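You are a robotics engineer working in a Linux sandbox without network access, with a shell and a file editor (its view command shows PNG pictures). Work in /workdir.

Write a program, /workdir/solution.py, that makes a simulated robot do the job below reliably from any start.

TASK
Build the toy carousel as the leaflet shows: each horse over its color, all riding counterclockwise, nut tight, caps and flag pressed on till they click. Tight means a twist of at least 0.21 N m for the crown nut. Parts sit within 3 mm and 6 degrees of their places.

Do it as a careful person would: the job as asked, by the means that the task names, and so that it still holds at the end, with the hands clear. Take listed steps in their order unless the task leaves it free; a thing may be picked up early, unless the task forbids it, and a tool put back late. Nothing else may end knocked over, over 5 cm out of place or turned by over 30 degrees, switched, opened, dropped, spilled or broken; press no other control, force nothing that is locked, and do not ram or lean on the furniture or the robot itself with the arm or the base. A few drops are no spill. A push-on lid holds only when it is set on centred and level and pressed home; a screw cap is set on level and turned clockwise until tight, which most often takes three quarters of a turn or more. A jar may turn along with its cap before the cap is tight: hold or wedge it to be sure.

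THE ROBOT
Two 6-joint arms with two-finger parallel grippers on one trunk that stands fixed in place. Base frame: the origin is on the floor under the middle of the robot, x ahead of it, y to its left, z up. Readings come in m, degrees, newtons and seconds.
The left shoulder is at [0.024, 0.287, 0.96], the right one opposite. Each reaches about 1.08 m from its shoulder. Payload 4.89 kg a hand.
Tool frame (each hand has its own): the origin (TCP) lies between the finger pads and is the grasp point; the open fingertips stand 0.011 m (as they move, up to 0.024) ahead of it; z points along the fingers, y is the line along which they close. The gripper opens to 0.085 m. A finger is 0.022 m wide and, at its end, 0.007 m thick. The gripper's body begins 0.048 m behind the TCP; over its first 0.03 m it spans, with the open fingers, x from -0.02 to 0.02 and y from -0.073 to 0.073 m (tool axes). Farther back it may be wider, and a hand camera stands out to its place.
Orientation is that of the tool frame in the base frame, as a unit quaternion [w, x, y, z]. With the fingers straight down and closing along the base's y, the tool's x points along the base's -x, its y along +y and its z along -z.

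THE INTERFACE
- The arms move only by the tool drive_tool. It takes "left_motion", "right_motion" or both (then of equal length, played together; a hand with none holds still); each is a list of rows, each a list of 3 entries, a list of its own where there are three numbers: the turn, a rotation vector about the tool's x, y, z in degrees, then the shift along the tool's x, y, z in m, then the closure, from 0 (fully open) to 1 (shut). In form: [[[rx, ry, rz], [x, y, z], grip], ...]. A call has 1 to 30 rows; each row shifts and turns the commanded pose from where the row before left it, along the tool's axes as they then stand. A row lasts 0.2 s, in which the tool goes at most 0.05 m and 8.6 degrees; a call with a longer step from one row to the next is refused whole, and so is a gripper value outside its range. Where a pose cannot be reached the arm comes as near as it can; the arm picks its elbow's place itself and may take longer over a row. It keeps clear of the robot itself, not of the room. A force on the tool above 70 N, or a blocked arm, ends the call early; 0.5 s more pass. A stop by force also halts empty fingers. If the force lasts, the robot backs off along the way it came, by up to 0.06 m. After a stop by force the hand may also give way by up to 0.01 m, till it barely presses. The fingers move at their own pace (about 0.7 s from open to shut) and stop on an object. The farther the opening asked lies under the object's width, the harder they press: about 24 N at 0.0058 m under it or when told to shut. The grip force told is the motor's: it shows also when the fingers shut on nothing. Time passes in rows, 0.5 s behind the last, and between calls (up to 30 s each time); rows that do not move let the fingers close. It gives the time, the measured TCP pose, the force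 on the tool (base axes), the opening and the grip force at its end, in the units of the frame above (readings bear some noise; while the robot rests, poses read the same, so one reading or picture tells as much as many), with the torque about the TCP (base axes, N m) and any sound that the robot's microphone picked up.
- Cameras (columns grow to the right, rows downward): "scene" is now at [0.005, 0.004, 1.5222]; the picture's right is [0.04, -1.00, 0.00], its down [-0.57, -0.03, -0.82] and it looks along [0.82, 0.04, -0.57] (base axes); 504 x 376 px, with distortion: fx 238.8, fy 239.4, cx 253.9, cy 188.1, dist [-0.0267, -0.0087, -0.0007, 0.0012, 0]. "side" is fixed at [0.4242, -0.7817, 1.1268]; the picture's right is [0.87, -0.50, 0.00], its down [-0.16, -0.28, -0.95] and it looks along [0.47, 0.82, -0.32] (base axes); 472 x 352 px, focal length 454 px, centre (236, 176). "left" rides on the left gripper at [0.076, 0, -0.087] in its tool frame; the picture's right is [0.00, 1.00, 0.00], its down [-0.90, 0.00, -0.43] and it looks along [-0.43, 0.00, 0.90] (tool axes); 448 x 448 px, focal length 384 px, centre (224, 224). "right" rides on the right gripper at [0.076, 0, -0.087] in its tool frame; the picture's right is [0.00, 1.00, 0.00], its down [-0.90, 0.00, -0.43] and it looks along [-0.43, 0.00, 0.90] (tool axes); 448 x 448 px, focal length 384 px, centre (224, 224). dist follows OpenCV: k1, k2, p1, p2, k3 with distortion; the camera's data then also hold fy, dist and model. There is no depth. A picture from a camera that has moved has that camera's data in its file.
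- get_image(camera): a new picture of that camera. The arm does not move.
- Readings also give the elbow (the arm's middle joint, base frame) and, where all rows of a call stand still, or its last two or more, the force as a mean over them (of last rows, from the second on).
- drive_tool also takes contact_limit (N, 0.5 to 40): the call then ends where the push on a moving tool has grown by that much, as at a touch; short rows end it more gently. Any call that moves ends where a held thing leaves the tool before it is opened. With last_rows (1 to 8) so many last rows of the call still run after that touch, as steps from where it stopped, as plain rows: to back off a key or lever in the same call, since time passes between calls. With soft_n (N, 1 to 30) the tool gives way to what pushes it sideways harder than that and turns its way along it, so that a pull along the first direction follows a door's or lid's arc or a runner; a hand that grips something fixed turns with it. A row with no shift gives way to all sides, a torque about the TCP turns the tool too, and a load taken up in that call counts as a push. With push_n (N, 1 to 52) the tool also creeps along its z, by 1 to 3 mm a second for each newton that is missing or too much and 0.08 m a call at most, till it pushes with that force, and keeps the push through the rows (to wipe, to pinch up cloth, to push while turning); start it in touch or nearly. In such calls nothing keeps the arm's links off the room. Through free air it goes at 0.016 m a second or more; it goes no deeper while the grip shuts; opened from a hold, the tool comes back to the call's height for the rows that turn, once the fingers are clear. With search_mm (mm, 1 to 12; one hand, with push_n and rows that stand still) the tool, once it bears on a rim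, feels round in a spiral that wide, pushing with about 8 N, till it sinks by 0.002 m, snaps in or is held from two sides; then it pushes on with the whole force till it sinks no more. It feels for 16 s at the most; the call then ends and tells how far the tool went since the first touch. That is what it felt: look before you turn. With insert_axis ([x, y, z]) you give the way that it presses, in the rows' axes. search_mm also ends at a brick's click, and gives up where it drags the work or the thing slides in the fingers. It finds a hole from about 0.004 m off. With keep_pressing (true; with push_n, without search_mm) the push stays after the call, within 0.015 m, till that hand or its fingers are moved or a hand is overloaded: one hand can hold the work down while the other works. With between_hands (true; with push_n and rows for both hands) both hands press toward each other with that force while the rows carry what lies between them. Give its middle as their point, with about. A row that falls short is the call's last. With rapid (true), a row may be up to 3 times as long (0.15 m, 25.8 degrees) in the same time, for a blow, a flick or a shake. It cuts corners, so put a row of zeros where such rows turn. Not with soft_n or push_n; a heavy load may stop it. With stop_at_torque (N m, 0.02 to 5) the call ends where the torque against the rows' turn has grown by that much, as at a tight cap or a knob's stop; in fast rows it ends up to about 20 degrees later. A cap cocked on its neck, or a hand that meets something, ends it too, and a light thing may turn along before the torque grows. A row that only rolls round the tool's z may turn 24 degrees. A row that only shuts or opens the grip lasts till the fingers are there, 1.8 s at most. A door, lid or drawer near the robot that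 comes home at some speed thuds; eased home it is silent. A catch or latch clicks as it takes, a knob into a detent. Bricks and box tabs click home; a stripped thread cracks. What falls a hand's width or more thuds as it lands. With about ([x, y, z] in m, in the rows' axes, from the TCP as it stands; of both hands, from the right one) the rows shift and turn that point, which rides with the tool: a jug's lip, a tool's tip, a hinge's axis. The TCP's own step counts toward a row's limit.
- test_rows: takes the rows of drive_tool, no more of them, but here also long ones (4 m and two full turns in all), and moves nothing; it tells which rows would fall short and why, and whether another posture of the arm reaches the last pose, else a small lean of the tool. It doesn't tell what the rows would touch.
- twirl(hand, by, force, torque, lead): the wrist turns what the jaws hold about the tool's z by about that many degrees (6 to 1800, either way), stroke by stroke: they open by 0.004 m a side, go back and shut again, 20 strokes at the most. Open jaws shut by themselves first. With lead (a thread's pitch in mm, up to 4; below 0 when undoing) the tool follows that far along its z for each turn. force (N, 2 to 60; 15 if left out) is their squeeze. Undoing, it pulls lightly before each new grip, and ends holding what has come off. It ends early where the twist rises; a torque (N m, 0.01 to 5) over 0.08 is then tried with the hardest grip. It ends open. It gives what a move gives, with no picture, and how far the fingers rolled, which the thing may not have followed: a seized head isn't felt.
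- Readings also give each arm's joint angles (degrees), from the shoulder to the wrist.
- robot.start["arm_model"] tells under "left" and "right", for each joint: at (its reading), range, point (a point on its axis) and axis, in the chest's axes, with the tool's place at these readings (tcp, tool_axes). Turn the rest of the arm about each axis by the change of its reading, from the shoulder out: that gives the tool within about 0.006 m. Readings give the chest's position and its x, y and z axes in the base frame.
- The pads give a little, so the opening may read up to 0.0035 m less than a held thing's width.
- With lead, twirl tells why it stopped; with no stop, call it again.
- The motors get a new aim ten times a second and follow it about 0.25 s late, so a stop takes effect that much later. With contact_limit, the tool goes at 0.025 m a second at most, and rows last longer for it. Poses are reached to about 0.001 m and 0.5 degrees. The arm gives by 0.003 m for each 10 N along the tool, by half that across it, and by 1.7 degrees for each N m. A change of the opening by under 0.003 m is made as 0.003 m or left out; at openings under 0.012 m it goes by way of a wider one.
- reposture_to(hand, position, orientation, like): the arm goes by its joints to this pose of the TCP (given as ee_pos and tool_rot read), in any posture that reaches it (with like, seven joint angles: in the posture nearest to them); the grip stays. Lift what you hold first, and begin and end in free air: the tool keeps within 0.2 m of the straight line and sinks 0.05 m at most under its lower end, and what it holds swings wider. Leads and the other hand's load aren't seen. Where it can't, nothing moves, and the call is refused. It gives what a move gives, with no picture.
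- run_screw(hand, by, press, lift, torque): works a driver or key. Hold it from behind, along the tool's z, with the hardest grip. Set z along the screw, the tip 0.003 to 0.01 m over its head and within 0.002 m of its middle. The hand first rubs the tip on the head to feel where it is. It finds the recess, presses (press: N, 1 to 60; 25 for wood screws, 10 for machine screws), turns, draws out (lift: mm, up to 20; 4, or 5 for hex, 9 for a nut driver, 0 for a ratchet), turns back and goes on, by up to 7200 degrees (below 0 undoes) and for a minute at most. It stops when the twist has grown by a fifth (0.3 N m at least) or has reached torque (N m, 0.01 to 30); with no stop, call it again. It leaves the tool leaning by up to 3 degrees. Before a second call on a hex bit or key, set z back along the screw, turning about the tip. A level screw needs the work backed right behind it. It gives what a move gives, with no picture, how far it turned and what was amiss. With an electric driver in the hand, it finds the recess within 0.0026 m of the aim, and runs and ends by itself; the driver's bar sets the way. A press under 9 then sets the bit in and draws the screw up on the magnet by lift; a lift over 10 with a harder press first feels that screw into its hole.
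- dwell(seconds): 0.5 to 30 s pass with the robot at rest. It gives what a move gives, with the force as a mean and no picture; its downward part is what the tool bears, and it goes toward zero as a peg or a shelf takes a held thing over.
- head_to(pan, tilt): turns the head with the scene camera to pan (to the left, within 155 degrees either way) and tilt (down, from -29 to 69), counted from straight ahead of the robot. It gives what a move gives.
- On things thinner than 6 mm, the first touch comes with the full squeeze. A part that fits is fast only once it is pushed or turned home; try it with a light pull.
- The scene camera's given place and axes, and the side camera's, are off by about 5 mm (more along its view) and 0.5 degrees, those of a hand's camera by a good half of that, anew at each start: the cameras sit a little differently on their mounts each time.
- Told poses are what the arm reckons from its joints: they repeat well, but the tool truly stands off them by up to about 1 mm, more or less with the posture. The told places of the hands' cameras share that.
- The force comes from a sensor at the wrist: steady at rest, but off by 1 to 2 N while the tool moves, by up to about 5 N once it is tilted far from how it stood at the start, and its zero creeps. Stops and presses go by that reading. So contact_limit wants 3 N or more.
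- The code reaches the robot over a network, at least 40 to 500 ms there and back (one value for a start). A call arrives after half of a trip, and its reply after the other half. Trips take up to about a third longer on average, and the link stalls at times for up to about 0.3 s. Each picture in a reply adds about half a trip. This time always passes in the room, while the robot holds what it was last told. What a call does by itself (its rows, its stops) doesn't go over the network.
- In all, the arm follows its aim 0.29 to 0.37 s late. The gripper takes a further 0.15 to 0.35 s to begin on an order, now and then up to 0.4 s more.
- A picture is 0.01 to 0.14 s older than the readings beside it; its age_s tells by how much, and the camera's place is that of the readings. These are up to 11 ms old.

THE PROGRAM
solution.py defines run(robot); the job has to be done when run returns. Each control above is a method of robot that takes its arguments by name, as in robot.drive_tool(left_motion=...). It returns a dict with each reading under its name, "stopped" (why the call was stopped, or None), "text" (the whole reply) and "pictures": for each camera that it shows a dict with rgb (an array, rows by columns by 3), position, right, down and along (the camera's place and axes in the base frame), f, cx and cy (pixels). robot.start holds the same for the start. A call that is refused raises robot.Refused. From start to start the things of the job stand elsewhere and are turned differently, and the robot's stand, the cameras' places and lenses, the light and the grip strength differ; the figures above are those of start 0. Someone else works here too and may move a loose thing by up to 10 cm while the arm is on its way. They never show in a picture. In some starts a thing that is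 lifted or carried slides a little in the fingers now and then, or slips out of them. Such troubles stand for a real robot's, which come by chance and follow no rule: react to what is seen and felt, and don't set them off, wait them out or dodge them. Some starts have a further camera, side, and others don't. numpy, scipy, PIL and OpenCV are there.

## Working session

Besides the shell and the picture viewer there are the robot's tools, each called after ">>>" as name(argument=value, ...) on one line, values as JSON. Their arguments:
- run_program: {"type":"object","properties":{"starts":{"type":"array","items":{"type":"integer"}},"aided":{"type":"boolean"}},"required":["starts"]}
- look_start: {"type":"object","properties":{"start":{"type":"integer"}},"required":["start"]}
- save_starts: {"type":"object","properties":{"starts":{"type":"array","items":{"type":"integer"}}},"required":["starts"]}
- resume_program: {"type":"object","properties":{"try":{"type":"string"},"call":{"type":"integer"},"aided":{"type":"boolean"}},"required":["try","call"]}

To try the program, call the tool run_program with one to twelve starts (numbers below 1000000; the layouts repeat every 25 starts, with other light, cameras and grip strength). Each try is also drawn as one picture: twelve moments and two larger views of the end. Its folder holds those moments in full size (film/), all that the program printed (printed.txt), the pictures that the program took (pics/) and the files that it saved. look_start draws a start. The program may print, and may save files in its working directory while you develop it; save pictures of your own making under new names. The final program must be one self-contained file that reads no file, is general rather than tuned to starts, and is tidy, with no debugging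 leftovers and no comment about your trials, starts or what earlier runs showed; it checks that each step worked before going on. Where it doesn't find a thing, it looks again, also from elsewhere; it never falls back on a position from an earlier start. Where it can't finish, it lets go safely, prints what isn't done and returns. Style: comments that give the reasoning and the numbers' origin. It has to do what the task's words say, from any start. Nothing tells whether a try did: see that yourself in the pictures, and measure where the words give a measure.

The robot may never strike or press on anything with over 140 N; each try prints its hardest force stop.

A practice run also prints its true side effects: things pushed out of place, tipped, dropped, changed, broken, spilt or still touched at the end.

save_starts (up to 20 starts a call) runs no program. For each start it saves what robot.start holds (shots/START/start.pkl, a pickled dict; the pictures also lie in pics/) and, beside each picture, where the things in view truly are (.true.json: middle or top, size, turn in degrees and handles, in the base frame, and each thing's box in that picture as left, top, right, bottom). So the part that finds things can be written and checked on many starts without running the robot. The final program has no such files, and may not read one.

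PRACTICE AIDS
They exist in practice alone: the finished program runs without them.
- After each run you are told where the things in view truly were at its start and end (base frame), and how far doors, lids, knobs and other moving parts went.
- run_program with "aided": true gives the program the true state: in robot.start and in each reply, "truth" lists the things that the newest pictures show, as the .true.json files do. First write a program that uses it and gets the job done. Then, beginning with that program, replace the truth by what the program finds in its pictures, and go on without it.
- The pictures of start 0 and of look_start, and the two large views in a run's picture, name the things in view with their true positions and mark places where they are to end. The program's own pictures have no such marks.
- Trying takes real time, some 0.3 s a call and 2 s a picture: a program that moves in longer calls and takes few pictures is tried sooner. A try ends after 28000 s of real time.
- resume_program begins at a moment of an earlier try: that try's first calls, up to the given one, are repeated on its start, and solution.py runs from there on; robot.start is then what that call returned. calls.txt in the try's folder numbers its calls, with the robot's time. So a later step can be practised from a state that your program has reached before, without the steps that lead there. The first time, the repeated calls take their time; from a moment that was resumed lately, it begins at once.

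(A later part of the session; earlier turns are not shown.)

```bash
cd /workdir; cat src/g_job.py
```

```text
# ---------------------------------------------------------------------------------------
# The job.
# ---------------------------------------------------------------------------------------

HOVER = 0.06            # the hand looks at a part from this far above its grasp,
ABOVE = 0.025           # and at a pin with the part held this far above it
CREEP = 2 * MM          # a row's step where a touch is due: it then ends at under 10 N
TOUCH = 4               # N; the force reading is off by 1 to 2 N in motion
HARDEST = 56            # N; push fits take 45 N at the most
TWIST = 0.3             # N m; well over the 0.21 asked, as the reading is off by about 0.05
PITCH = 1.25            # mm, of the rod's thread
FASTENED = ('cap', 'nut', 'flag')
SEARCHED = ('pole', 'nut', 'flag')      # these are held stiffly enough to be rubbed about
# Offsets for a part that has caught: a widening spiral whose steps cross its middle.
PECKS = np.array([k ** 0.6 * np.array([np.cos(2.6 * k), np.sin(2.6 * k), 0])
                  for k in range(10)]) * 0.9 * MM


class Job:
    def __init__(self, robot):
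        self.robot = robot
        self.world = Planner(robot)
        self.lookout = Lookout(robot, self.world)
        self.deck = self.world.deck
        self.bend = 15          # degrees that an elbow is to have left with the hand over the rod
        self.is_true = False    # the horses were seen to stand right, and nothing hit them since

    def mounted(self, kind):
        return [part for part in self.world.kind(kind) if part.on is self.deck]

    def build(self):
        """Go on step by step. After trouble, look and try anew, a dozen times for each part;
        every third time, the whole table is looked over first."""
        self.lookout.survey()
        troubles, is_stuck = Counter(), False
        for _ in range(150):
            try:
                self.empty_hands()
                if is_stuck:
                    is_stuck = False
                    self.lookout.review()
                self.find_lost()
                if self.advance():
                    return
            except (Trouble, self.robot.Refused) as trouble:
                print(f'Trouble: {trouble}')
                done = sum(part.on is self.deck for part in self.world.parts)
                troubles[done] += 1
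                is_stuck = troubles[done] % 3 == 0
                if troubles[done] > 11:
                    raise
        raise Trouble('no headway')

    def advance(self):
        """Work at the first of the leaflet's steps that isn't done. True when all are."""
        if not self.bring_near():
            return False
        for kind in STEPS:
            if kind == 'canopy' and not self.true_up():
                return False
            if not self.mount_next(kind):
                return False
        return True

    def find_lost(self):
        """What is nowhere to be seen may have got under the canopy."""
        try:
            self.lookout.find_lost()
        except Trouble:
            if not self.uncover():
                raise
            self.lookout.find_lost()

    # -- Taking and setting down --------------------------------------------------------

    def reach_for(self, move):
        """Hover over the part till it is seen to lie still, then go down round it."""
        world, arm, part = self.world, move.arm, move.part
        for _ in range(3):
            before = part.pose
            world.go(arm, moved(part.pose @ inv(move.grasp), HOVER * UP), move.opening)
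            self.lookout.look(arm, part)
            if part.lost or part.on and part.on.lost:
                raise Trouble(f'the {part.name} is not where it was')
            if part.kind != 'horse' and not is_upright(before):
                # However far it is seen to be rolled, the closing line stays level.
                roll = spin(turn_of(inv(before) @ part.pose)[2])
                move.grasp, move.to = move.grasp @ roll, move.to @ roll
            T = part.pose @ inv(move.grasp)
            cost = world.rate(arm, T[None], (move.opening,),
                              world.posts(part, *world.pole_at(part.pose)), margin=0)
            if np.isinf(cost) or norm(turn_of(inv(arm.aim) @ T)) > 30:
                raise Trouble(f'the {part.name} has to be taken in another way')
            if norm(part.pose[:3, 3] - before[:3, 3]) < 4 * MM:
                self.descend(arm, T)
                return
        raise Trouble(f'the {part.name} keeps moving')

    def descend(self, arm, T):
        arm.play(arm.line(moved(T, 0.03 * UP), 0.02))
        if arm.play(arm.line(T, 4 * MM), touch=TOUCH + 1) and arm.aim[2, 3] > T[2, 3] + 3 * MM:
            raise Trouble('the fingers met something on their way down')

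    def pick(self, move):
        arm, part = move.arm, move.part
        self.reach_for(move)
        arm.set_opening(0)
        width = arm.read('gripper_width')
        if not 0.8 * move.width - 1.5 * MM < width < move.width + 4 * MM:
            arm.set_opening(move.opening)
            part.lost = part.fallen = part.kind in STEPS
            raise Trouble(f'the fingers missed the {part.name}')
        # The pads centre the part and square it up; what is left of the arm's error is a
        # turn about the closing line and a shift across it.
        error = inv(arm.measured()) @ part.pose @ inv(move.grasp)
        arm.taken = pose(turn_of(error) * (0, 1, 0), error[:3, 3] * (1, 0, 1)) @ move.grasp
        arm.load, arm.grasp, arm.width = part, arm.taken, width
        arm.origin, part.on = (part.pose, part.on), None

    def release(self, arm):
        part = arm.load
        self.world.relocate(part, arm.measured() @ arm.grasp)
        arm.load = None
        arm.set_opening(min(arm.width + RELEASE, WIDE_OPEN))

    def put_down(self, arm, to):
        """Lower the held part till the table takes it."""
        world, part = self.world, arm.load
        to = moved(to, (world.table - put(to, part.shape.corners)[:, 2].min()) * UP)
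        world.go(arm, moved(to @ inv(arm.grasp), 0.03 * UP))
        self.lookout.look(arm)
        T = to @ inv(arm.grasp)
        arm.play(arm.line(moved(T, 0.03 * UP)))
        arm.play(arm.line(moved(T, -3 * MM * UP), CREEP), touch=TOUCH)
        self.release(arm)
        part.stops += 1
        T = stood_up(part.pose) if is_upright(to) else part.pose
        world.relocate(part, moved(T, (to[2, 3] - T[2, 3]) * UP))
        part.lost = part.fallen = not is_upright(to)      # it may roll or topple
        # A part that was turned over may overhang the fingers, so they leave along their length.
        back = arm.aim @ shift(z=-0.04)
        if arm.reaches(arm.joints(back)):
            arm.play(arm.line(back, 0.015))

    def transfer(self, move):
        self.is_true &= move.part is not self.deck
        self.pick(move)
        self.put_down(move.arm, move.to)

    def put_away(self, arm):
        """Lay the held part on a free spot, as it was taken; a pole goes back in the rack."""
        world, part = self.world, arm.load
        was, holder = arm.origin
        if holder is world.rack and not holder.lost:
            world.go(arm, moved(was @ inv(arm.grasp), 0.04 * UP))
            view = self.lookout.look(arm)
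            if not holder.lost and self.lower(arm, was, moved(was, 19 * MM * UP), view.tool):
                self.release(arm)
                part.on = holder
                return
        T = stood_up(was) if is_upright(was) else was
        stops = [set_down(part.shape, spin(heading) @ T, spot)
                 for spot in world.spots(part) for heading in range(0, 360, 45)]
        cost = world.rate(arm, np.reshape(stops, (-1, 4, 4)) @ inv(arm.grasp),
                          (arm.width, arm.width + RELEASE), world.posts(), 0.03, -3 * MM)
        if not np.isfinite(cost).any():
            raise Trouble(f'there is no place to put the {part.name} down')
        self.put_down(arm, stops[cost.argmin()])
        part.lost = part.fallen = part is not self.deck     # it may have been seen wrongly

    def empty_hands(self):
        """After trouble: note what has fallen, and put away what is still held."""
        for arm in self.world.arms:
            part = arm.load
            if part and arm.holds():
                self.put_away(arm)
            elif part:
                T = arm.measured() @ arm.grasp
                T = set_down(part.shape, T, np.r_[T[:2, 3], self.world.table])
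                self.world.relocate(part, T)
                arm.load, part.lost, part.fallen = None, True, part is not self.deck
                self.is_true &= norm((T - self.deck.pose)[:2, 3]) > part.shape.radius + 0.2
                self.robot.dwell(seconds=2)     # it may still be rolling
                arm.set_opening(min(arm.width + RELEASE, WIDE_OPEN))

    # -- Mounting -------------------------------------------------------------------------

    def mount_next(self, kind):
        """Mount one more part of a kind, or make the last one fast. True when all are done."""
        world = self.world
        for part in self.mounted(kind):
            if kind in FASTENED and not part.fast and part.tries < (7 if kind == 'nut' else 3):
                if kind != 'flag' or not self.set_right(part):
                    part.tries += 1
                    (self.tighten if kind == 'nut' else self.press)(part)
                return False
        loose = [part for part in world.kind(kind) if part.on is not self.deck]
        if not loose:
            return True
        move, disc = self.choose(kind, loose)
        if move is None:
            if self.bend < 45 and all(map(world.can_take, loose)):
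                self.bend += 10     # it is their places that no hand gets to
            else:
                self.set_free(loose)
            return False
        if kind == 'canopy' and not move.is_relay:
            # Once held, it hides the whole carousel from the camera.
            if self.lookout.visit(move.arm, self.deck.pose[:3, 3] + 0.12 * UP, 0.24):
                self.lookout.look(move.arm)
        self.pick(move)
        move.part.disc = disc
        if move.is_relay:
            self.put_down(move.arm, move.to)
        else:
            self.insert(move.arm, move.to)
        return False

    def choose(self, kind, loose):
        """The next carry. The far discs come first, while nothing stands before them."""
        world, deck = self.world, self.deck
        taken = [part.disc for part in self.mounted(kind)]
        discs = [None] if len(world.kind(kind)) == 1 else sorted(
            (c for c in COLOURS if c not in taken), key=lambda c: -(deck.pose @ SEATS[c])[0, 3])
        rise, plans = (STEPS[kind][1] + 15) * MM, []
        for way, disc in product((world.direct, world.relay), discs):
            move = cheapest(way(part, deck.pose @ seat_of(kind, disc), rise)
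                            for part in loose if kind != 'horse' or part.colour == disc)
            plans += [(move, disc)] if move else []
            if move and move.cost < GOOD + 10 * move.is_relay:
                break
        return min(plans, key=lambda plan: plan[0].cost, default=(None, None))

    def set_free(self, parts):
        """No hand gets at these parts: push one out, or else take away what hems it in."""
        if any(map(self.shove, parts)):
            return
        move = next(filter(None, map(self.world.make_room, parts)), None)
        if move:
            self.transfer(move)
        elif not (self.uncover() or any(map(self.open_up, parts))):
            for part in parts:
                part.lost = part.fallen = True      # it may have been seen wrongly
            raise Trouble(f'no way was found to bring a {parts[0].kind} to its place')

    def shove(self, part):
        """Push a part out of a tight place. Tells whether there was a way."""
        world, before = self.world, part.pose
        stroke = part.nudges < 3 and not world.can_take(part) and world.stroke(part)
        if not stroke:
            return False
        part.nudges += 1
        arm, start, end = stroke
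        world.go(arm, moved(start, HOVER * UP), 0.0)
        self.lookout.look(arm)
        if not part.lost and norm((part.pose - before)[:3, 3]) < 4 * MM:
            self.descend(arm, start)
            arm.play(arm.line(end, 5 * MM), touch=2 * TOUCH)
            part.pose = moved(part.pose, (arm.aim - start)[:3, 3])
            part.lost = part.fallen = True
        return True

    def open_up(self, part):
        """Swing a horse aside that stands over a fallen part; if that doesn't lay the part
        bare, it may sweep it out. Tells whether it did."""
        def hinders(angle):
            return not world.would_help(part, horse, world.set_on(horse) @ spin(angle))

        world = self.world
        for horse in sorted(self.mounted('horse'), key=lambda p: norm(p.middle() - part.middle())):
            if norm((horse.middle() - part.middle())[:2]) > 0.06 or world.can_take(part):
                break
            off = turn_of(inv(world.set_on(horse)) @ horse.pose)[2]
            self.is_true = False
            if self.swing(horse, sorted(off + np.array([40, -40, 60, -60]), key=hinders)):
                part.lost = part.fallen = True
                return True
        return False

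    def uncover(self):
        """Take the canopy off again, if no nut holds it. Tells whether it did."""
        canopy = self.world.canopy
        is_loose = canopy.on and not canopy.lost and not self.mounted('nut') and canopy.stops < 6
        move = is_loose and self.world.aside(canopy, canopy.pose)
        if move:
            self.is_true = False
            self.pick(move)
            move.arm.nudge(STEPS['canopy'][1] * MM * UP, 5 * MM)
            self.put_down(move.arm, move.to)
        return bool(move)

    def target(self, part, to, view):
        """The held part's pose at its seat, and where it first meets the pin's tip or the
        hole. A round part keeps the heading of the pose to."""
        seat = self.deck.pose @ seat_of(part.kind, part.disc)
        if part.shape.is_round:
            seat = moved(to, seat[:3, 3] - to[:3, 3])
        if part.disc is None:
            seat = moved(seat, np.r_[self.lookout.rod_top(view)[:2] - seat[:2, 3], 0])
        entry = moved(seat, STEPS[part.kind][1] * MM * UP)
        for pole in self.world.pole_at(seat):
            entry[:2, 3] = put(pole.pose, POLE.height * UP[None])[0, :2]
        return seat, entry

    def hover(self, arm, to):
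        """Hold the part over its entry, so high that the pin still shows past it, and look
        till it is seen to be there. Gives the seat, the entry and the tool's pose."""
        world, part = self.world, arm.load
        seat, entry = self.target(part, to, None)
        for _ in range(4):
            # If the carousel was moved, a round part may have to be turned to suit the arm.
            turns = wrap(HEADINGS) if part.shape.is_round else np.zeros(1)
            cost = abs(turns) / 4 + world.rate(
                arm, seat @ spin(turns) @ inv(arm.grasp), (arm.width, arm.width + RELEASE),
                world.posts(*world.pole_at(seat)), entry[2, 3] - seat[2, 3], 0)
            if np.isinf(cost.min()):
                raise Trouble(f'the {part.name} does not get to its place as it is held')
            turn = spin(turns[cost.argmin()])
            T = moved(entry @ turn, ABOVE * UP) @ inv(arm.grasp)
            if norm(T[:2, 3] - arm.aim[:2, 3]) < 0.01 and norm(turn_of(inv(T) @ arm.aim)) < 8:
                arm.play(arm.line(T, 0.01))
            else:
                world.go(arm, T)
            view = self.lookout.look(arm, *world.pole_at(seat))
            if self.lookout.anchor().lost:
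                raise Trouble('the carousel is not where it was')
            held = view.fits.get(part)
            has_slid = held and held.support < 0.45 and held.count > 60
            # The flag's foot is 20 mm wide as it is held, but 18.4 mm if it turns by 20 degrees.
            has_turned = part.kind == 'flag' and arm.read('gripper_width') < 19.4 * MM
            if (has_slid or has_turned) and part.tries < 2:
                part.tries += 1
                raise Trouble(f'the {part.name} has moved too far in the fingers')
            seat, entry = self.target(part, seat @ turn, view)
            if (norm(part.pose[:2, 3] - entry[:2, 3]) < 3 * MM
                    and norm(turn_of(inv(part.pose) @ entry)) < 1.5):
                break
        return seat, entry, view.tool

    def insert(self, arm, to):
        part = arm.load
        part.clicks = self.clicks()
        for _ in range(3):
            to, entry, tool = self.hover(arm, to)
            if self.lower(arm, to, entry, tool):
                break
        else:
            raise Trouble(f'the {part.name} does not go on')
        if part.kind == 'cap':
            # Held, it stays level and its pole upright; at about 20 N the fingers slide.
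            self.push(arm, part, 20, 5 * MM)
        if part.kind == 'horse':
            self.rock_back(arm, to)
        self.release(arm)
        part.on, part.tries, part.nudges = self.deck, 0, 0
        part.pose = moved(to, (self.world.set_on(part)[2, 3] - to[2, 3]) * UP)
        self.confirm(arm, part)

    def lower(self, arm, seat, entry, tool):
        """Bring the held part from over its entry down to its seat; True if it got there,
        else it is drawn back. tool is the tool's pose as the last picture told it."""
        depth, rest = entry[2, 3] - seat[2, 3], STEPS[arm.load.kind][2] * MM
        if self.engage(arm, moved(arm.aim, entry[:3, 3] - (tool @ arm.grasp)[:3, 3]), entry):
            # A leaning pole is met at its tip, and then drawn upright.
            if norm(seat[:2, 3] - entry[:2, 3]) > 0.5 * MM:
                arm.nudge(np.r_[seat[:2, 3] - entry[:2, 3], 0], CREEP)
            # A long part rubs on its pin with up to 8 N, and may catch on the rod's steps.
            for attempt, limit in enumerate((6, 8, 10, 10, 12, 12)):
                if arm.height(seat) < rest + 2.5 * MM:
                    return True
                if attempt:
                    # Rubbed to and fro under a light push, it drops as it crosses the middle.
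                    arm.play([moved(arm.aim, 0.65 * by - 1.5 * MM * UP)
                              for by in np.repeat(PECKS[7::-1], 2, axis=0)])
                arm.nudge(-(arm.height(seat) + 2 * MM) * UP, CREEP, limit + 4 * (depth > 0.03))
            # It may only have slid in the fingers; from so near, its weight takes it home.
            if arm.height(seat) < min(depth - 3 * MM, 14 * MM):
                return True
        arm.nudge((ABOVE - arm.height(entry)) * UP, 5 * MM)
        return False

    def engage(self, arm, start, entry):
        """Get the held part's bore over its pin, or a pole into its hole. By the pictures it
        is at its entry when the tool is at start, but they err by up to 2 mm."""
        def sinks(limit):
            arm.nudge((start[2, 3] - 8 * MM - arm.aim[2, 3]) * UP, CREEP, limit)
            return arm.height(entry) < -depth

        kind = arm.load.kind
        depth = (5 if kind == 'cap' else 3) * MM    # a cap can catch on the 4 mm cone of its pole
        for attempt, offset in enumerate(PECKS):
            arm.nudge(np.r_[(start[:3, 3] + offset - arm.aim[:3, 3])[:2], 0], 0.01)
            if sinks(TOUCH):
                return True
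            early = arm.height(entry)
            if early > 12 * MM:
                return False
            if early > 1 * MM and attempt == 0:
                # It hangs lower than was thought. If it was seen in the fingers, it is that
                # much farther along the camera's line of sight.
                sight = (arm.aim @ arm.grasp)[:3, 3] - put(arm.aim, CAMERA_PLACE[None])[0]
                by = -early * (UP if kind == 'pole' else sight / sight[2])
                arm.taken = arm.grasp = inv(arm.aim) @ moved(arm.aim @ arm.grasp, by)
                start = moved(start, -by)
            if kind in SEARCHED:
                # A firmer push comes first: it may be on the slope of the mouth already.
                if not sinks(2 * TOUCH):
                    arm.feel_for_hole()
                return arm.height(entry) < -depth
            # It is lifted for each new try, since rubbing would only drag a pole along.
            arm.nudge(3 * MM * UP)
        return False

    def rock_back(self, arm, seat):
        """A horse is heavier in front and tips its pole forward as far as the hole lets it.
        Drawn back once, it levers the pole's foot to the front of the hole, and itself comes
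        to the back of its play on the pole. Then both stay upright."""
        arm.play([moved(arm.unloaded(), -back * MM * seat[:3, 0])
                  for back in (0, 2, 3.5, 3.5, 3.5, 2.6, 1.7, 0.8)])

    def confirm(self, arm, part):
        """See that a part which was let go sits where it should."""
        arm.play(arm.through(self.world.climb(arm, arm.aim, 0.045)[1:], arm.aim))
        fit = self.lookout.look(arm, part).fits.get(part)
        if fit and fit.share > 0.5 and fit.support < 0.3 and fit.count > 15:
            part.on, part.lost, part.fallen, part.fast = None, True, True, False
            raise Trouble(f'the {part.name} did not stay in its place')

    # -- Making fast ----------------------------------------------------------------------

    def clicks(self):
        return sum(arm.clicks for arm in self.world.arms)

    def push(self, arm, part, most, travel):
        """Press down, harder step by step, till the part clicks, the force is the most
        allowed or the hand has gone so far."""
        # The arm gives twice as much along the tool as across it. The aim allows for that and
        # keeps the hand in its place, for a pole under load leans wherever it is let.
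        step = arm.aim[:3, :3] @ (GIVE * -8 * arm.aim[2, :3])
        start = arm.read('ee_pos')
        for _ in range(16):
            gone, force = start - arm.read('ee_pos'), arm.read('wrist_force') - arm.idle_force
            part.fast = self.clicks() > part.clicks
            if part.fast or force[2] > most or gone[2] > travel:
                return
            arm.play([moved(arm.aim, step + 0.7 * gone * (1, 1, 0))], rest=3)

    def press(self, part):
        """Push a cap or the flag home with the fingertips. On the flag they stand 7 mm
        apart, astride its staff and pennant."""
        world, is_flag = self.world, part.kind == 'flag'
        opening, top = (7 * MM, 16.6 * MM) if is_flag else (0.0, CAP.height)
        headings = bearing(part.pose[:2, 0]) + (np.array([0, 180]) if is_flag else HEADINGS)
        # A leaning hand bears with the lower edge of its tips, which are 22 mm wide.
        T = np.concatenate([tool_at((0, 0, top), headings, tilt)
                            @ shift(np.sign(tilt) * 10.5 * MM, 0, -fingertip(opening))
                            for tilt in (0, *range(10, 50, 5), -10, -20, -30)])
        posts = world.posts(part, *world.pole_at(part.pose))
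        best = world.best_pose(moved(T, part.pose[:3, 3]), (opening,), posts, 0.03)
        if best is None:
            raise Trouble(f'no hand gets at the {part.name}')
        arm, T, before = *best, part.pose[:3, 3]
        world.go(arm, moved(T, 0.035 * UP), opening)
        self.lookout.look(arm, part)
        if self.lookout.anchor().lost or norm(part.pose[:3, 3] - before) > 8 * MM:
            return
        arm.play(arm.line(moved(T, part.pose[:3, 3] - before + 8 * MM * UP), 0.01), rest=4)
        if arm.nudge(-16 * MM * UP, CREEP, TOUCH):
            self.push(arm, part, HARDEST, 8 * MM)
        if is_flag:
            # So narrow an opening isn't kept exactly, and a pinched staff would come along.
            arm.opening += RELEASE
            arm.play(arm.line(moved(arm.unloaded(), 2 * MM * UP)), rest=6)
        self.confirm(arm, part)
        part.fast = self.clicks() > part.clicks

    def tighten(self, nut):
        """Screw the nut down by two more turns, or till it is tight."""
        world, opening = self.world, 27 * MM + ROOM
        T = world.over_rod(self.deck.pose, nut.pose[2, 3] - self.deck.pose[2, 3] + 3 * MM)
        best = world.best_pose(T, (opening,), world.posts(), 0.0)
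        if best is None:
            raise Trouble('no hand gets upright over the nut')
        arm, T = best
        world.go(arm, world.raised(arm, T, 0.04), opening)
        view = self.lookout.look(arm, nut)
        if self.lookout.anchor().lost or norm(self.deck.pose[:2, 3] - T[:2, 3]) > 8 * MM:
            return
        place = np.r_[self.lookout.rod_top(view)[:2], nut.pose[2, 3] + 3 * MM + fingertip(27 * MM)]
        T = moved(T, place - T[:3, 3])
        arm.play(arm.through(world.climb(arm, T, 0.02)[:0:-1], arm.aim))
        if arm.play(arm.line(T, CREEP), touch=TOUCH) and arm.aim[2, 3] > T[2, 3] + 3 * MM:
            raise Trouble('the fingers met something on their way down')
        stop = arm.note(self.robot.twirl(hand=arm.name, by=720, lead=PITCH, torque=TWIST))
        nut.pose = moved(nut.pose, (arm.measured()[2, 3] - T[2, 3]) * UP)
        arm.aim = arm.measured()
        arm.set_opening(opening)
        self.confirm(arm, nut)
        gap = nut.pose[2, 3] - self.deck.pose[2, 3] - STEPS['nut'][0] * MM
        nut.fast = 'torque asked for' in (stop or '') and gap < 2.5 * MM

    def true_up(self):
        """Look the horses over while they can still be got at. True if all stand right."""
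        if not (self.is_true or self.mounted('nut') or self.uncover()):
            self.lookout.inspect(self.mounted('horse'))
            self.is_true = not any([self.set_right(horse) for horse in self.mounted('horse')])
        return self.is_true or bool(self.mounted('nut'))

    def set_right(self, part):
        """Take a mounted part anew if it is turned by over 3 degrees, or leans so far that a
        cap on it is over 2.5 mm off (the job allows 6 and 3). Tells whether it did."""
        off = turn_of(inv(self.world.set_on(part)) @ part.pose)[2]
        # A long turn is made in stages, each with a new grip.
        stages = dict.fromkeys(off - np.clip(off, -most, most) for most in (60, 30, 15))
        return (abs(off) > 3 or lean(part.pose) > 1.5) and self.swing(part, stages)

    def swing(self, part, angles):
        """Turn a mounted part on its pin, to the first of some angles from its right heading
        that a hand can bring it to. Tells whether it did."""
        world = self.world
        for angle in angles if part.nudges < 8 else ():
            if move := world.turning(part, world.set_on(part) @ spin(angle)):
                break
        else:
            return False
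        part.nudges += 1
        self.reach_for(move)
        arm, to = move.arm, world.set_on(part) @ spin(angle)
        try:
            arm.set_opening(0)
            arm.play(np.array(arm.line(to, CREEP, part.pose)) @ inv(move.grasp))
            if part.kind == 'horse':
                self.rock_back(arm, to)
        finally:    # a hand that left with its fingers shut would pull the pole out
            arm.set_opening(move.width + RELEASE)
        part.pose = to
        self.confirm(arm, part)
        return True

    def bring_near(self):
        """The nut is turned with the hand upright over the rod. If the deck stands too far off
        for that, it is carried the least way that will do; parts in that way go first."""
        def cost(T):
            things = world.in_the_way(deck, T, 12 * MM)
            way = norm((T - deck.pose)[:2, 3]) + sum(p.shape.radius for p in things)
            return np.inf if world.rack in things else way

        world, deck = self.world, self.deck
        if world.is_near(deck.pose, 12 if world.canopy.on else self.bend):
            return True
        places = [moved(deck.pose, np.r_[by, 0])
                  for by in grid((-0.16, -0.08), (0, 0.085), 0.008).reshape(-1, 2)]
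        to = min((T for T in places if world.is_near(T, self.bend + 5)), key=cost, default=None)
        if to is None or np.isinf(cost(to)):
            return True
        if world.canopy.on:
            return not self.uncover()
        things = world.in_the_way(deck, to, 12 * MM)
        move = cheapest([world.aside(part, part.pose, deck.posts(to)) for part in things]
                        or [world.carry(deck, deck.pose, to, 0.03)])
        if move:
            self.transfer(move)
        return not (move or any(map(self.shove, things)))

    def finish(self):
        """Let go of everything, get clear, and tell what isn't done."""
        try:
            self.empty_hands()
            for arm in self.world.arms:
                self.world.park(arm)
        except (Trouble, self.robot.Refused) as trouble:
            print(f'Not done: getting the hands clear, as {trouble}.')
        for kind in STEPS:
            parts = self.world.kind(kind)
            left = [p for p in parts if p.on is not self.deck or kind in FASTENED and not p.fast]
            if left:
                print(f'Not done: {kind} ({len(left)} of {len(parts)}).')


def run(robot):
    job = Job(robot)
    try:
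        job.build()
    except (Trouble, robot.Refused) as trouble:
        print(f'Giving up: {trouble}')
    finally:
        job.finish()
```

```bash
cd /workdir; cat src/f_look.py; cat f.sh g.sh; cat tmp/chk.py; ls runs | tail -5
```

```text
# ---------------------------------------------------------------------------------------
# Keeping track: every picture is checked against all that should show in it.
# ---------------------------------------------------------------------------------------

# Tool poses (x, y to the arm's own side, height over the table, heading, tilt) from which a
# hand's camera takes in its half of all that the arms can reach.
LOOKOUTS = ((0.66, 0.14, 0.32, 0, 0), (0.66, 0.44, 0.32, 0, 0), (0.83, 0.42, 0.31, 10, 8),
            (0.82, 0.15, 0.31, -10, 8))
# Headings and tilts that see the deck from all sides, for finding the camera's error.
AROUND = ((-80, 0), (-45, 25), (0, 35), (45, 25), (80, 0), (0, 0))
# No loose part stands taller than 0.115 m.
UNKNOWN_GROUND = np.array([0.8, 0, 0.115, 0.8])


class Lookout:
    def __init__(self, robot, world):
        self.robot, self.world = robot, world

    def others(self, *without):
        return [(p.shape, p.pose) for p in self.world.parts
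                if not (p.lost or p in without or p.on and p.on.lost)]

    def anchor(self):
        """The part by which the carousel is seen from above."""
        return self.world.canopy if self.world.canopy.on else self.world.deck

    def snap(self, arm):
        picture = arm.listen(self.robot.get_image(camera=arm.name))['pictures'][arm.name]
        arm.idle_force = arm.read('wrist_force')
        view = View(picture, arm.eye, arm.read('gripper_width'))
        arm.eye.note(arm.measured(), view.told)
        if arm.eye.table_colour is None:
            arm.eye.learn_table(view.rgb)
        arm.aim = moved(arm.aim, view.tool[:3, 3] - arm.aim[:3, 3])
        cells = self.world.cells
        pixels = view.project(np.dstack([cells, np.full(cells.shape[:2], self.world.table)]))
        is_table = view.sample(view.odds[..., :1], pixels)[..., 0] > 0.6
        self.world.bare |= view.inside(pixels) & is_table
        return view

    def set_level(self, arm):
        """The arms' heights differ by a millimetre or two; all go by the one at work."""
        world = self.world
        for part in world.parts:
            if part.pose is not None:
                part.pose = moved(part.pose, (arm.eye.table_height - world.table) * UP)
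        world.table = arm.eye.table_height

    def look(self, arm, *closely):
        """Take a picture and bring all poses up to date. The anchor and the parts named are
        measured; for other loose things it is enough that they are still there."""
        self.set_level(arm)
        view, anchor = self.snap(arm), self.anchor()
        view.fits = {}
        if arm.load:
            self.measure_grasp(view, arm)
        loose = [p for p in self.world.parts if p.on is None and p is not self.world.deck]
        for part in dict.fromkeys([anchor, *closely, *loose]):
            if not (part.lost or part is arm.load or part.on and part.on.lost) and view.shows(part):
                self.track(view, part, part is anchor or part in closely)
        for part in self.world.parts:
            if part.lost and not part.fallen:
                self.spot(part, [view])
        return view

    def refit(self, view, part, T, closely=True):
        """The part's fit near T, with the play that it has where it is. One picture tells
        little along its line of sight, so heights are taken from what the part rests on."""
        world, others, pivot = self.world, self.others(part), None
        if part is self.anchor():
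            # This height is left a little free, so that the errors of arm and camera are
            # the same for the carousel as for the part in the hand.
            T = moved(T, (world.table - world.deck.pose[2, 3]) * UP)
            free = slack(part, T, 3, 0.8)
        elif part.on is world.rack:
            free, pivot = freedom((1.3, 1.3, 0), (0.5, 0.5, 0)), T[:3, 3]
        elif part.on is world.deck:
            seat = world.deck.pose @ seat_of(part.kind, part.disc)
            T = moved(stood_up(T), np.r_[seat[:2, 3] - T[:2, 3], 0])
            free = slack(part, T, 0.7, 1.5 * (part.kind == 'nut'))
            if part.disc:
                # A pole leans by up to 3 degrees in its hole, with all that is on it.
                free = freedom((1.5, 1.5, 8 * has_heading(part, T)), (0.4, 0.4, 0))
                pivot = (world.deck.pose @ SEATS[part.disc])[:3, 3] + 20 * MM * UP
        else:
            free = slack(part, T, 4, 0)
        # A horse that was half hidden may have been taken for one that looks the other way.
        # On its pole it can swing all the way round, and a flag may roll as it is taken.
        turns, fits = [0] + [180] * (part.kind in ('horse', 'flag')), []
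        if part.kind == 'flag' or part.kind == 'horse' and part.on is world.deck:
            turns += [side * turn for turn in range(30, 180, 30) for side in (-1, 1)]
        for turn in turns if closely else [0]:
            fits.append(Fit([view], part.shape, T @ spin(turn), others, free,
                            16 if closely else 10, pivot))
            enough = 0.6 if turn and part.kind == 'horse' else 0.9
            if max(fit.support for fit in fits) > enough or fits[0].share < 0.4:
                break
        # A pennant seen edge on has no outline to be wrong with, so more edges count for more.
        return max(fits, key=lambda fit: fit.agreement * fit.count ** 0.3)

    def track(self, view, part, closely):
        world = self.world
        if not closely:
            outline = Outline(view, part.shape, part.pose, self.others(part), 4)
            if outline.share < 0.6 or outline.support(part.pose)[0] > 0.45:
                return
        fit = view.fits[part] = self.refit(view, part, part.pose, closely)
        if part is self.anchor():
            if fit.support > (0.5 if fit.count > 50 else 0.85) and fit.count > 20:
                world.relocate(world.deck, fit.pose @ inv(part.pose) @ world.deck.pose)
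            elif fit.support < 0.4 and fit.count > 50:
                part.lost = True
        elif fit.support > 0.55 and fit.share > 0.3 and fit.count > 15:
            world.relocate(part, fit.pose)
        elif fit.support < 0.35 and fit.share > 0.5 and fit.count > 20:
            part.lost = part.on is not world.deck

    def measure_grasp(self, view, arm):
        """Where the held part truly is: as it was taken, or else slid down and turned about
        the closing line. A held pole mirrors what lies under it, so it is placed by feel."""
        part, closing = arm.load, view.tool[:3, 1]
        axes = np.transpose([np.cross(closing, UP), closing, UP])
        others, fits = self.others(part), []
        for slid in (0, 4, 11) if part.kind != 'pole' else ():
            free = freedom((0.5, 5 if slid else 1.5, 0.7), (0.7, 0.5, 3 if slid else 0.5), axes)
            fits.append(Fit([view], part.shape, moved(view.tool @ arm.taken, -slid * MM * UP),
                            others, free, 16, view.tool[:3, 3]))
            if fits[-1].support > 0.65 and fits[-1].strain < 3.5:
                break
        best = max(fits, key=lambda fit: fit.agreement - fit.strain ** 2 / 200, default=None)
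        if best:
            view.fits[part] = best
        if best and best.support > 0.5:
            arm.grasp = inv(view.tool) @ best.pose
        self.world.relocate(part, view.tool @ arm.grasp)

    def rod_top(self, view):
        """The rod's tip. The canopy has some play on the rod, so where it stands in for the
        deck the tip is measured on its own."""
        T = self.world.deck.pose
        if view and self.world.canopy.on:
            fit = Fit([view], ROD_END, T, self.others(self.world.deck),
                      freedom((0, 0, 0), (0.7, 0.7, 0.4)), 6)
            T = fit.pose if fit.support > 0.6 and fit.count > 20 else T
        return put(T, ROD_END.height * UP[None])[0]

    def spot(self, part, views):
        """Search pictures for a part that stands or lies as it did before, but elsewhere."""
        world = self.world
        if part.kind == 'pole' and (part.pose is None or is_upright(part.pose)):
            return False
        carousel = part is world.canopy and part.on
        level = world.table + (STEPS['canopy'][0] * MM if carousel else 0)
        rests = FLAG_RESTS if part.kind == 'flag' else [shift()]
        if part.pose is not None and not is_upright(part.pose):
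            rests = [part.pose]
        for view in views:
            fit = search([view], part, self.others(part), level, rests,
                         15 if part is world.deck and part.pose is None else 0)
            if fit:
                self.found(part, fit.pose)
                return True
        return False

    def found(self, part, T):
        world = self.world
        if part is world.rack and part.pose is None:
            for pole, hole in zip(world.kind('pole'), RACK_HOLES):
                pole.pose, pole.on = T @ hole, part
        if part.pose is None:
            part.pose = T
        elif part is world.rack and T[:3, 0] @ part.pose[:3, 0] < 0:
            world.relocate(part, T @ spin(180))     # its two ends look alike
        elif part is world.canopy and part.on:
            world.relocate(world.deck, moved(world.deck.pose, T[:3, 3] - part.pose[:3, 3]))
        else:
            world.relocate(part, T)
        for other in world.parts:
            if other is part or other.on is part:
                other.lost = other.fallen = False

    def visit(self, arm, target, distance, heading=0.0, tilt=0.0):
        """Bring the arm's camera to bear on a point, if it can get there."""
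        T = self.world.viewpoint(arm, target, distance, heading, tilt)
        if T is not None:
            self.world.go(arm, T, WIDE_OPEN)
        return T is not None

    def tour(self, arm):
        """Goes through the arm's lookouts, yielding at each."""
        for x, y, z, heading, tilt in LOOKOUTS:
            place = (x, -arm.side * y, self.world.table + z)
            self.world.go(arm, tool_at(place, -arm.side * heading, tilt), WIDE_OPEN)
            yield

    def survey(self):
        """Each hand finds its camera's error on the deck, then the parts on its side."""
        world = self.world
        world.caution = [UNKNOWN_GROUND + (0, 0, world.table, 0)]
        for arm in world.arms[::-1]:
            self.adjust(arm)
            views = [self.snap(arm) for _ in self.tour(arm)]
            for part in world.parts:
                if part.lost:
                    self.spot(part, views)
        world.caution = []
        self.find_lost()

    def adjust(self, arm):
        """Calibrates a camera. The views keep wide of the rod and must all agree, as the deck
        may be moved meanwhile."""
        world, deck = self.world, self.world.deck
        for _ in range(4):
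            deck.lost = True
            if not any(self.spot(deck, [self.snap(arm)]) for _ in self.tour(arm)):
                continue
            world.caution[1:], views = [deck.posts() + (0, 0, 0, STRAYS)], []
            for heading, tilt in AROUND:
                if self.visit(arm, deck.pose[:3, 3] + DECK_TOP * UP, 0.29, heading, tilt):
                    views.append(self.snap(arm))
                    if Fit(views[-1:], DECK, deck.pose, [], slack(deck, deck.pose, 6, 6),
                           16).support < 0.55:
                        break
            else:
                T, support = calibrate(arm.eye, views, deck.pose)
                if support > 0.65:
                    arm.eye.table_height = T[2, 3]
                    self.set_level(arm)
                    deck.pose = T
                    return
            arm.eye.error = shift()
        raise Trouble('the deck was not found')

    def find_lost(self):
        """Find all that isn't where it was, the carousel first. Meanwhile the hands stay high."""
        world = self.world
        while lost := [part for part in [self.anchor(), *world.parts] if part.lost]:
            world.caution = [UNKNOWN_GROUND + (0, 0, world.table, 0)]
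            try:
                self.find(lost[0])
            finally:
                world.caution = []

    def show(self, point, distance, heading, tilt):
        """The arm that was brought to look at a point; None if neither can."""
        for arm in sorted(self.world.arms, key=lambda arm: norm(point - arm.base)):
            if self.visit(arm, point, distance, heading, tilt):
                return arm
        return None

    def inspect(self, parts):
        """Measure parts on the deck, from as many sides as it takes to see each one well."""
        parts, misses = sorted(parts, key=lambda part: -part.pose[0, 3]), Counter()
        for heading, tilt in ((0, 10), (50, 10), (-50, 10), (0, 0), (25, 25), (-25, 25)) * 2:
            arm = parts and self.show(parts[0].middle(), 0.22, heading, tilt)
            if not arm:
                continue
            fits = self.look(arm, *parts).fits
            if self.anchor().lost:
                raise Trouble('the carousel is not where it was')
            for part in [part for part in parts if part in fits and fits[part].share > 0.6]:
                misses[part] += fits[part].support < 0.3
                if fits[part].support > 0.6:
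                    parts.remove(part)
                elif misses[part] == 4:
                    part.on, part.lost, part.fallen = None, True, True
                    raise Trouble(f'the {part.name} is no longer in its place')

    def review(self):
        """Look the whole table over, to notice what isn't where it was thought to be."""
        for arm in self.world.arms:
            for _ in self.tour(arm):
                self.look(arm)

    def find(self, part):
        """Look for a part round where it was, from several sides, then all over the table."""
        def sights():
            if part.pose is not None:
                near = np.r_[part.middle()[:2], self.world.table + 0.03]
                for heading, tilt in ((0, -10), (70, 0), (-70, 0), (0, 20)):
                    yield self.show(near, 0.33, heading, tilt)
            for arm in self.world.arms:
                yield from (arm for _ in self.tour(arm))

        for arm in filter(None, sights()):
            view = self.look(arm)
            is_loose = part.kind in STEPS and part.on is not self.world.deck
            if part.lost and is_loose and not self.is_seated(part, view):
                self.examine(part, view)
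            if not part.lost:
                return
        raise Trouble(f'the {part.name} was not found')

    def is_seated(self, part, view):
        """A part that slipped when it was on its pin already has slid down to its seat."""
        deck = self.world.deck
        is_taken = any(p.on is deck and p.disc == part.disc for p in self.world.kind(part.kind))
        if is_taken or part.pose is None or norm(part.pose[:2, 3] - deck.pose[:2, 3]) > 0.1:
            return False
        part.on = deck
        fit = self.refit(view, part, self.world.set_on(part))
        if fit.support > 0.6 and fit.share > 0.4:
            part.pose, part.lost, part.fallen, deck.lost = fit.pose, False, False, False
        else:
            part.on = None
        return not part.lost

    def examine(self, part, view):
        """A fallen part may lie in any way, also on or against other things. One picture can't
        tell how, so a likely patch of its colour is looked at from three sides."""
        world, others, shape = self.world, self.others(part), part.shape
        for blob in stray_blobs(view, part, others, world.table)[:4]:
            # It is a little above what its line of sight would meet without it.
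            (colour,), (distance,) = view.trace(blob[None], others)
            level = view.camera[2, 3] + view.rays(blob)[2] * distance
            if colour != 'stripes':
                level = np.clip(level, world.table, world.table + DECK_TOP)
            hints = [Fit([view], shape, T, others, freedom((10, 10, 10), (4, 4, 12)), 16)
                     for T in guesses(view, part, others, blob, level, attitudes(part), 6)]
            hints = [fit for fit in hints if min(fit.support, fit.ground, fit.share + 0.1) > 0.4]
            if not hints:
                continue
            heart = put(max(hints, key=lambda fit: fit.agreement).pose, shape.heart[None])[0]
            arms = (self.show(heart, 0.2 + shape.radius, heading, tilt)
                    for heading, tilt in ((0, 0), (65, 15), (-65, 15), (30, 25), (-30, 25)))
            views = [self.snap(arm) for arm in islice(filter(None, arms), 3)]
            fit = tumbled((views + [view])[:3], part, others, heart)
            if fit.support > 0.55:
                self.found(part, self.settled(part, fit.pose))
                part.on = None
                return

    def settled(self, part, T):
        """A measured pose, made exact where it is clear how the part must stand."""
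        # The column's ends look alike; carried toward the deck, it topples that way.
        onward = unit((self.world.deck.pose - T)[:3, 3] * (1, 1, 0))
        if part.kind == 'column' and T[:3, 2] @ (UP + onward) < 0:
            T = T @ shift(z=COLUMN.height) @ pitch(180)
        if np.radians(lean(T)) * part.shape.radius < 2 * MM:
            T = stood_up(T)
        # Heights are measured to 2 or 3 mm, so what is that near the table rests on it.
        gap = put(T, part.shape.corners)[:, 2].min() - self.world.table
        return moved(T, -gap * UP) if gap < 3.5 * MM else T
#!/bin/sh
# usage: f.sh run [sed-range] [width]
grep -v "  found" /workdir/runs/$1/dev.txt | sed -n "${2:-1,\$p}" | sed 's/ t[0-9][0-9]*//g; s/  */ /g; s/deck s[^;]*; //; s/; deck s[^;]*$//' | cut -c1-${3:-200}
#!/bin/sh
# recovery events of a run
grep -E "DROP|SHOVE|UNCOVER|PLUCK|SET RIGHT|PRINT|FIND|tumbled|MAKE ROOM|PUT DOWN|relay|LOST|  found#" /workdir/runs/$1/dev.txt | awk -v t=${2:-100} '$1>t' | sed 's/  */ /g; s/deck s[^;]*; //' | cut -c1-${3:-150}
"""python chk.py 020 : last truth seen at every seat, against the tolerances"""
from dat import *
import os
NAME=dict(column='center column',pole='horse pole',horse='carousel horse',cap='pole cap',canopy='striped canopy',nut='crown nut',flag='carousel flag')
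SH=dict(column=COLUMN,pole=POLE,horse=horse_shape('pink'),cap=CAP,canopy=CANOPY,nut=NUT,flag=FLAG)
for d in sorted(sum((glob.glob(f'/workdir/runs/{a}*') for a in sys.argv[1:]),[])):
    if not os.path.exists(d+'/states.pkl'): continue
    L=[s['truth'] for s in states(os.path.basename(d)).values()]+[pickle.load(open(f,'rb')) for f in glob.glob(d+'/end_*.pkl')]
    D=None; last={}
    for t in filter(None,L):
        for a in t:
            if 'deck' in a['name']: D=moved(spin(a['yaw']),np.r_[a['centre'][:2],0.74])
        if D is None: continue
        for k in STEPS:
            for c in (COLOURS if k in('pole','horse','cap') else [None]):
                P=D@seat_of(k,c); m=put(P,SH[k].middle[None])[0]
                for a in t:
                    if a['name']==NAME[k] and norm(np.array(a['centre'])-m)<0.02:
                        e=(np.array(a['centre'])-m)/MM; last[k,c]=(norm(e[:2]),e[2],a['tilt'] if k!='column' else min(a['tilt'],180-a['tilt']),wrap(a['yaw']-bearing(P[:2,0])) if k in('horse','flag') else 0)
    out=[];bad=[]
    for k in STEPS:
        v=np.array([last[q] for q in last if q[0]==k]).reshape(-1,4); n=5 if k in('pole','horse','cap') else 1
        if len(v)<n: bad.append(f'{k}:{len(v)}/{n}')
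        if len(v):
            w=v[abs(v).argmax(0),range(4)]; out.append('%s %.0f/%.0f/t%d'%(k[:3],w[0],w[1],w[2])+(' y%.0f'%w[3])*(k in('horse','flag')))
            if w[0]>2.8 or abs(w[1])>1.8 or w[2]>2 or abs(w[3])>4.5: bad.append(k)
    pr=[l for l in open(d+'/printed.txt').read().split('\n') if l and 'on purpose' not in l]
    print(os.path.basename(d),'BAD '+' '.join(bad) if bad else 'ok ',' | '.join(out),list(dict.fromkeys(pr)) or '')
030_start117
030_start118
030_start119
030_start120
030_start121
```

```bash
cd /workdir/tmp; OMP_NUM_THREADS=1 python chk.py 030; for s in 110 112 117 118; do echo == $s; grep -E "SWING|TRUE UP|SET RIGHT|INSPECT" ../runs/030_start$s/dev.txt | cut -c1-200; done; cat ../dev/hook.py
```

```text
030_start110 BAD cap:4/5 cap flag:0/1 col 0/-1/t0 | pol 2/-0/t2 | hor 2/-1/t2 y1 | cap 4/1/t2 | can 1/0/t0 | nut 0/0/t0 
030_start111 BAD cap:4/5 col 1/-1/t0 | pol 1/-0/t0 | hor 1/-1/t0 y0 | cap 1/-0/t0 | can 0/0/t0 | nut 0/0/t0 | fla 1/0/t0 y0 
030_start112 BAD horse cap:3/5 cap col 1/-1/t0 | pol 2/-0/t2 | hor 3/-1/t2 y0 | cap 5/1/t2 | can 1/0/t0 | nut 0/0/t0 | fla 0/0/t0 y0 ['Trouble: the cap is not where it was']
030_start113 BAD cap:3/5 col 0/-1/t0 | pol 1/-0/t0 | hor 2/-1/t0 y1 | cap 1/-0/t0 | can 0/0/t0 | nut 0/0/t0 | fla 0/0/t0 y-1 
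030_start114 BAD cap:4/5 col 1/-1/t0 | pol 1/-0/t1 | hor 2/-1/t1 y-1 | cap 1/-0/t0 | can 1/0/t0 | nut 0/0/t0 | fla 0/0/t0 y0 ['Trouble: the cap slipped out of the fingers']
030_start115 BAD cap:4/5 col 1/-1/t0 | pol 2/-0/t0 | hor 1/-1/t0 y-2 | cap 2/-0/t0 | can 1/0/t0 | nut 0/0/t0 | fla 0/0/t0 y0 ['Trouble: the fingers missed the cap']
030_start116 BAD cap:4/5 col 1/-1/t0 | pol 1/-0/t1 | hor 1/-1/t1 y0 | cap 1/-0/t0 | can 1/0/t0 | nut 0/0/t0 | fla 0/0/t0 y-2 
030_start117 BAD pole horse cap:3/5 cap col 0/-1/t0 | pol 2/-0/t3 | hor 3/-1/t3 y1 | cap 4/1/t3 | can 0/0/t0 | nut 0/0/t0 | fla 1/0/t0 y-1 
030_start118 BAD cap:4/5 cap col 1/-1/t0 | pol 1/-0/t2 | hor 2/-1/t2 y2 | cap 4/1/t2 | can 1/0/t0 | nut 0/0/t0 | fla 1/0/t0 y-1 ['Trouble: the green horse slipped out of the fingers', 'Trouble: the flag slipped out of the fingers']
030_start119 BAD cap:3/5 col 1/-1/t0 | pol 1/-0/t1 | hor 2/-1/t1 y-2 | cap 1/-0/t0 | can 1/0/t0 | nut 0/0/t0 | fla 1/0/t0 y-1 
030_start120 BAD cap:3/5 col 1/-1/t0 | pol 1/-0/t1 | hor 1/-1/t1 y3 | cap 1/-0/t0 | can 1/0/t0 | nut 0/0/t0 | fla 1/0/t0 y0 ['Trouble: the fingers missed the cap']
030_start121 BAD pole:4/5 horse:0/5 cap:0/5 canopy:0/1 nut:0/1 flag:0/1 col 1/-1/t0 | pol 1/-0/t0 ['Trouble: the pole slipped out of the fingers', 'Trouble: no way was found to bring a pole to its place', 'Giving up: no way was found to bring a pole to its place', 'Not done: pole (1 of 5).', 'Not done: horse (5 of 5).', 'Not done: cap (5 of 5).', 'Not done: canopy (1 of 1).', 'Not done: nut (1 of 1).', 'Not done: flag (1 of 1).']
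== 110
 761.9 TRUE UP True
== 112
 822.6 SWING yellow horse True [0.] 2s
 822.6 SET RIGHT yellow horse
 822.6 TRUE UP False
 835.9 TRUE UP True
== 117
 815.0 SWING pink horse True [0.] 2s
 815.0 SET RIGHT pink horse
 815.0 TRUE UP False
 827.9 TRUE UP True
== 118
 861.8 TRUE UP True


# ---- DEV HOOK (not part of the final program) ----
import pickle, time as _time, copy as _copy
_print = print
np.set_printoptions(precision=1, suppress=True, linewidth=200)
_log = open('dev.txt', 'w'); _states = open('states.pkl', 'wb'); _G = dict(n=0, t=0, truth=None)
def LOG(*a): _print('%6.1f' % _G['t'], *a, file=_log, flush=True)
def _wrap(cls, name, before=None, after=None):
    f = getattr(cls, name)
    def g(self, *a, **k):
        if before: before(self, *a, **k)
        t = _time.process_time(); r = f(self, *a, **k)
        if after: after(self, r, _time.process_time() - t, *a, **k)
        return r
    setattr(cls, name, g)
def _nm(p): return p.name + ('@' + p.disc if p.disc and p.kind != 'horse' else '')
def _true(p):
    c = [a for a in _G['truth'] or [] if p.kind in a['name'] and (p.kind not in ('horse', 'pole') or a['name'] == {'horse': 'carousel horse', 'pole': 'horse pole'}[p.kind])]
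    if not c or p.pose is None: return ''
    a = min(c, key=lambda a: norm(np.array(a['centre']) - p.middle()))
    return ' E%s t%s' % ((p.middle() - a['centre']) / MM, a['tilt']) + (' y%.0f' % wrap(bearing(p.pose[:2, 0]) - a['yaw']) if p.kind in ('horse', 'deck') else '')
class _Robot:
    def __init__(s, r): s.r = r; s.start = r.start; s.Refused = r.Refused; s.calls = 0
    def __getattr__(s, name):
        def call(**k):
            r = getattr(s.r, name)(**k); s.calls += 1
            _G['t'] = r.get('time_s', _G['t'])
            if _G['t'] > _G.get('limit', 3600): raise RuntimeError('dev time limit')
            if name == 'get_image': _G['truth'] = r.get('truth'); _G['pic'] = r['pictures'][k['camera']]
            extra = [l for l in r['text'].split('\n') if not l.startswith(('left_', 'right_', 'time_s', 'chest', 'head pan')) and 'joints allow' not in l and 'as much as was asked' not in l and l.strip()]
            if name != 'get_image' and extra: LOG('   |', s.calls, name, ' / '.join(extra)[:400])
            return r
        return call
def _snap(self, view, dt, arm):
    _G['n'] += 1; w = self.world; p = dict(_G['pic']); p['png'] = cv2.imencode('.png', p.pop('rgb')[:, :, ::-1])[1]
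    pickle.dump(dict(n=_G['n'], t=_G['t'], arm=arm.name, pic=p, truth=_G['truth'], eye=dict(arm.eye.__dict__), width=float(arm.read('gripper_width')), table=w.table,
                     load=arm.load and w.parts.index(arm.load), grasp=arm.grasp, parts=[dict(pose=q.pose, lost=q.lost, fallen=q.fallen, on=q.on and w.parts.index(q.on), disc=q.disc, fast=q.fast) for q in w.parts]), _states); _states.flush()
_wrap(Lookout, 'snap', after=_snap)
def _look0(self, arm, *c): _G['before'] = {p: p.pose for p in self.world.parts}; _G['grasp'] = arm.grasp
def _look(self, view, dt, arm, *c):
    out = []
    for p, f in view.fits.items():
        d = (p.middle() - put(_G['before'][p], p.shape.middle[None])[0]) / MM if p is not arm.load else (arm.grasp[:3, 3] - _G['grasp'][:3, 3]) / MM
        out.append('%s%s s%.2f h%.2f n%d d%s l%.1f%s%s' % ('*' if p is arm.load else '', _nm(p), f.support, f.share, f.count, d, lean(p.pose), _true(p), ' LOST' if p.lost else ''))
    LOG('  look#%d' % _G['n'], arm.name[0], 'c%d' % self.robot.calls, '%.1fs' % dt, ' ; '.join(out))
_wrap(Lookout, 'look', _look0, _look)
_wrap(Lookout, 'found', after=lambda s, r, dt, p, T: LOG('  found#%d' % _G['n'], _nm(p), T[:3, 3] / MM, 'lean %.0f' % lean(T), _true(p)))
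_wrap(Lookout, 'adjust', after=lambda s, r, dt, arm: LOG('adjust', arm.name, turn_of(arm.eye.error), arm.eye.error[:3, 3] / MM, s.world.deck.pose[:3, 3] / MM, _true(s.world.deck)))
_wrap(Lookout, 'find', lambda s, p: LOG('FIND', _nm(p)))
_wrap(Lookout, 'rod_top', after=lambda s, r, dt, v: LOG('    rod', (r - put(s.world.deck.pose, ROD_END.height * UP[None])[0]) / MM) if v and s.world.canopy.on and _G.get('rod') != _G['n'] and not _G.update(rod=_G['n']) else 0)
_wrap(Job, 'choose', after=lambda s, r, dt, k, l: LOG('PLAN none', k, '%.0fs' % dt) if r[0] is None else LOG('PLAN', r[0].part.name, r[1], r[0].arm.name, 'cost %.1f' % r[0].cost, 'relay' * r[0].is_relay, 'tilt %.0f/%.0f' % (180 - lean(r[0].part.pose @ inv(r[0].grasp)), 180 - lean(r[0].to @ inv(r[0].grasp))), '%.1fs' % dt))
_wrap(Job, 'put_down', lambda s, a, to: LOG('  PUT DOWN', a.load.name, to[:3, 3] / MM)); _wrap(Job, 'true_up', after=lambda s, r, dt: dt > 0.01 and LOG('TRUE UP', r)); _wrap(Job, 'set_right', after=lambda s, r, dt, p: r and LOG('SET RIGHT', _nm(p))); _wrap(Job, 'pick', after=lambda s, r, dt, m: LOG('  picked w%.1f' % (m.arm.width / MM)))
for _n in ('press', 'tighten'): _wrap(Job, _n, lambda s, p, n=_n: LOG(n.upper(), _nm(p)))
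def _lower0(s, arm, seat, entry, tool): _G['low'] = (seat, entry, arm)
_wrap(Job, 'lower', _lower0, lambda s, r, *a: _G.update(low=None)); _wrap(Job, 'empty_hands', lambda s: _G.update(low=None))
def _play(arm, r, dt, poses=(), rest=2, touch=None):
    if _G.get('low') and touch:
        seat, entry, _ = _G['low']; T = arm.measured() @ arm.grasp
        LOG('    down%d' % touch, 'touch' if r else 'free', 'h %.1f' % ((T[2, 3] - seat[2, 3]) / MM), 'xy-entry', (T[:2, 3] - entry[:2, 3]) / MM, 'xy-seat', (T[:2, 3] - seat[:2, 3]) / MM, 'F', arm.read('wrist_force'))
    elif _G.get('low') and len(poses) == 16 and not touch:
        seat, entry, _ = _G['low']; T = arm.measured() @ arm.grasp; LOG('    wiggle h %.1f' % ((T[2, 3] - seat[2, 3]) / MM), 'F', arm.read('wrist_force'))
    elif rest == 3 or (touch and r): LOG('    push' if rest == 3 else '    touch', 'z %.1f' % (arm.measured()[2, 3] / MM), 'F', arm.read('wrist_force'))
_wrap(Arm, 'play', after=_play)
_wrap(Arm, 'feel_for_hole', after=lambda a, r, dt: LOG('    search h %.1f' % (a.height(_G['low'][0]) / MM)))
def print(*a, **k):
    _print(*a, **k)
    if 'file' not in k: LOG('PRINT', *a)
_run = run
def run(robot):
    _G['robot'] = r = _Robot(robot); _run(r); LOG('END cpu %.0f' % _time.process_time())
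    for c in ('scene', 'side'):
        try: t = robot.get_image(camera=c).get('truth'); pickle.dump(t, open(f'end_{c}.pkl', 'wb'))
        except Exception: pass
_wrap(Job, 'swing', after=lambda s, r, dt, p, a: LOG('SWING', _nm(p), r, np.array(list(a)), '%.0fs' % dt))
```

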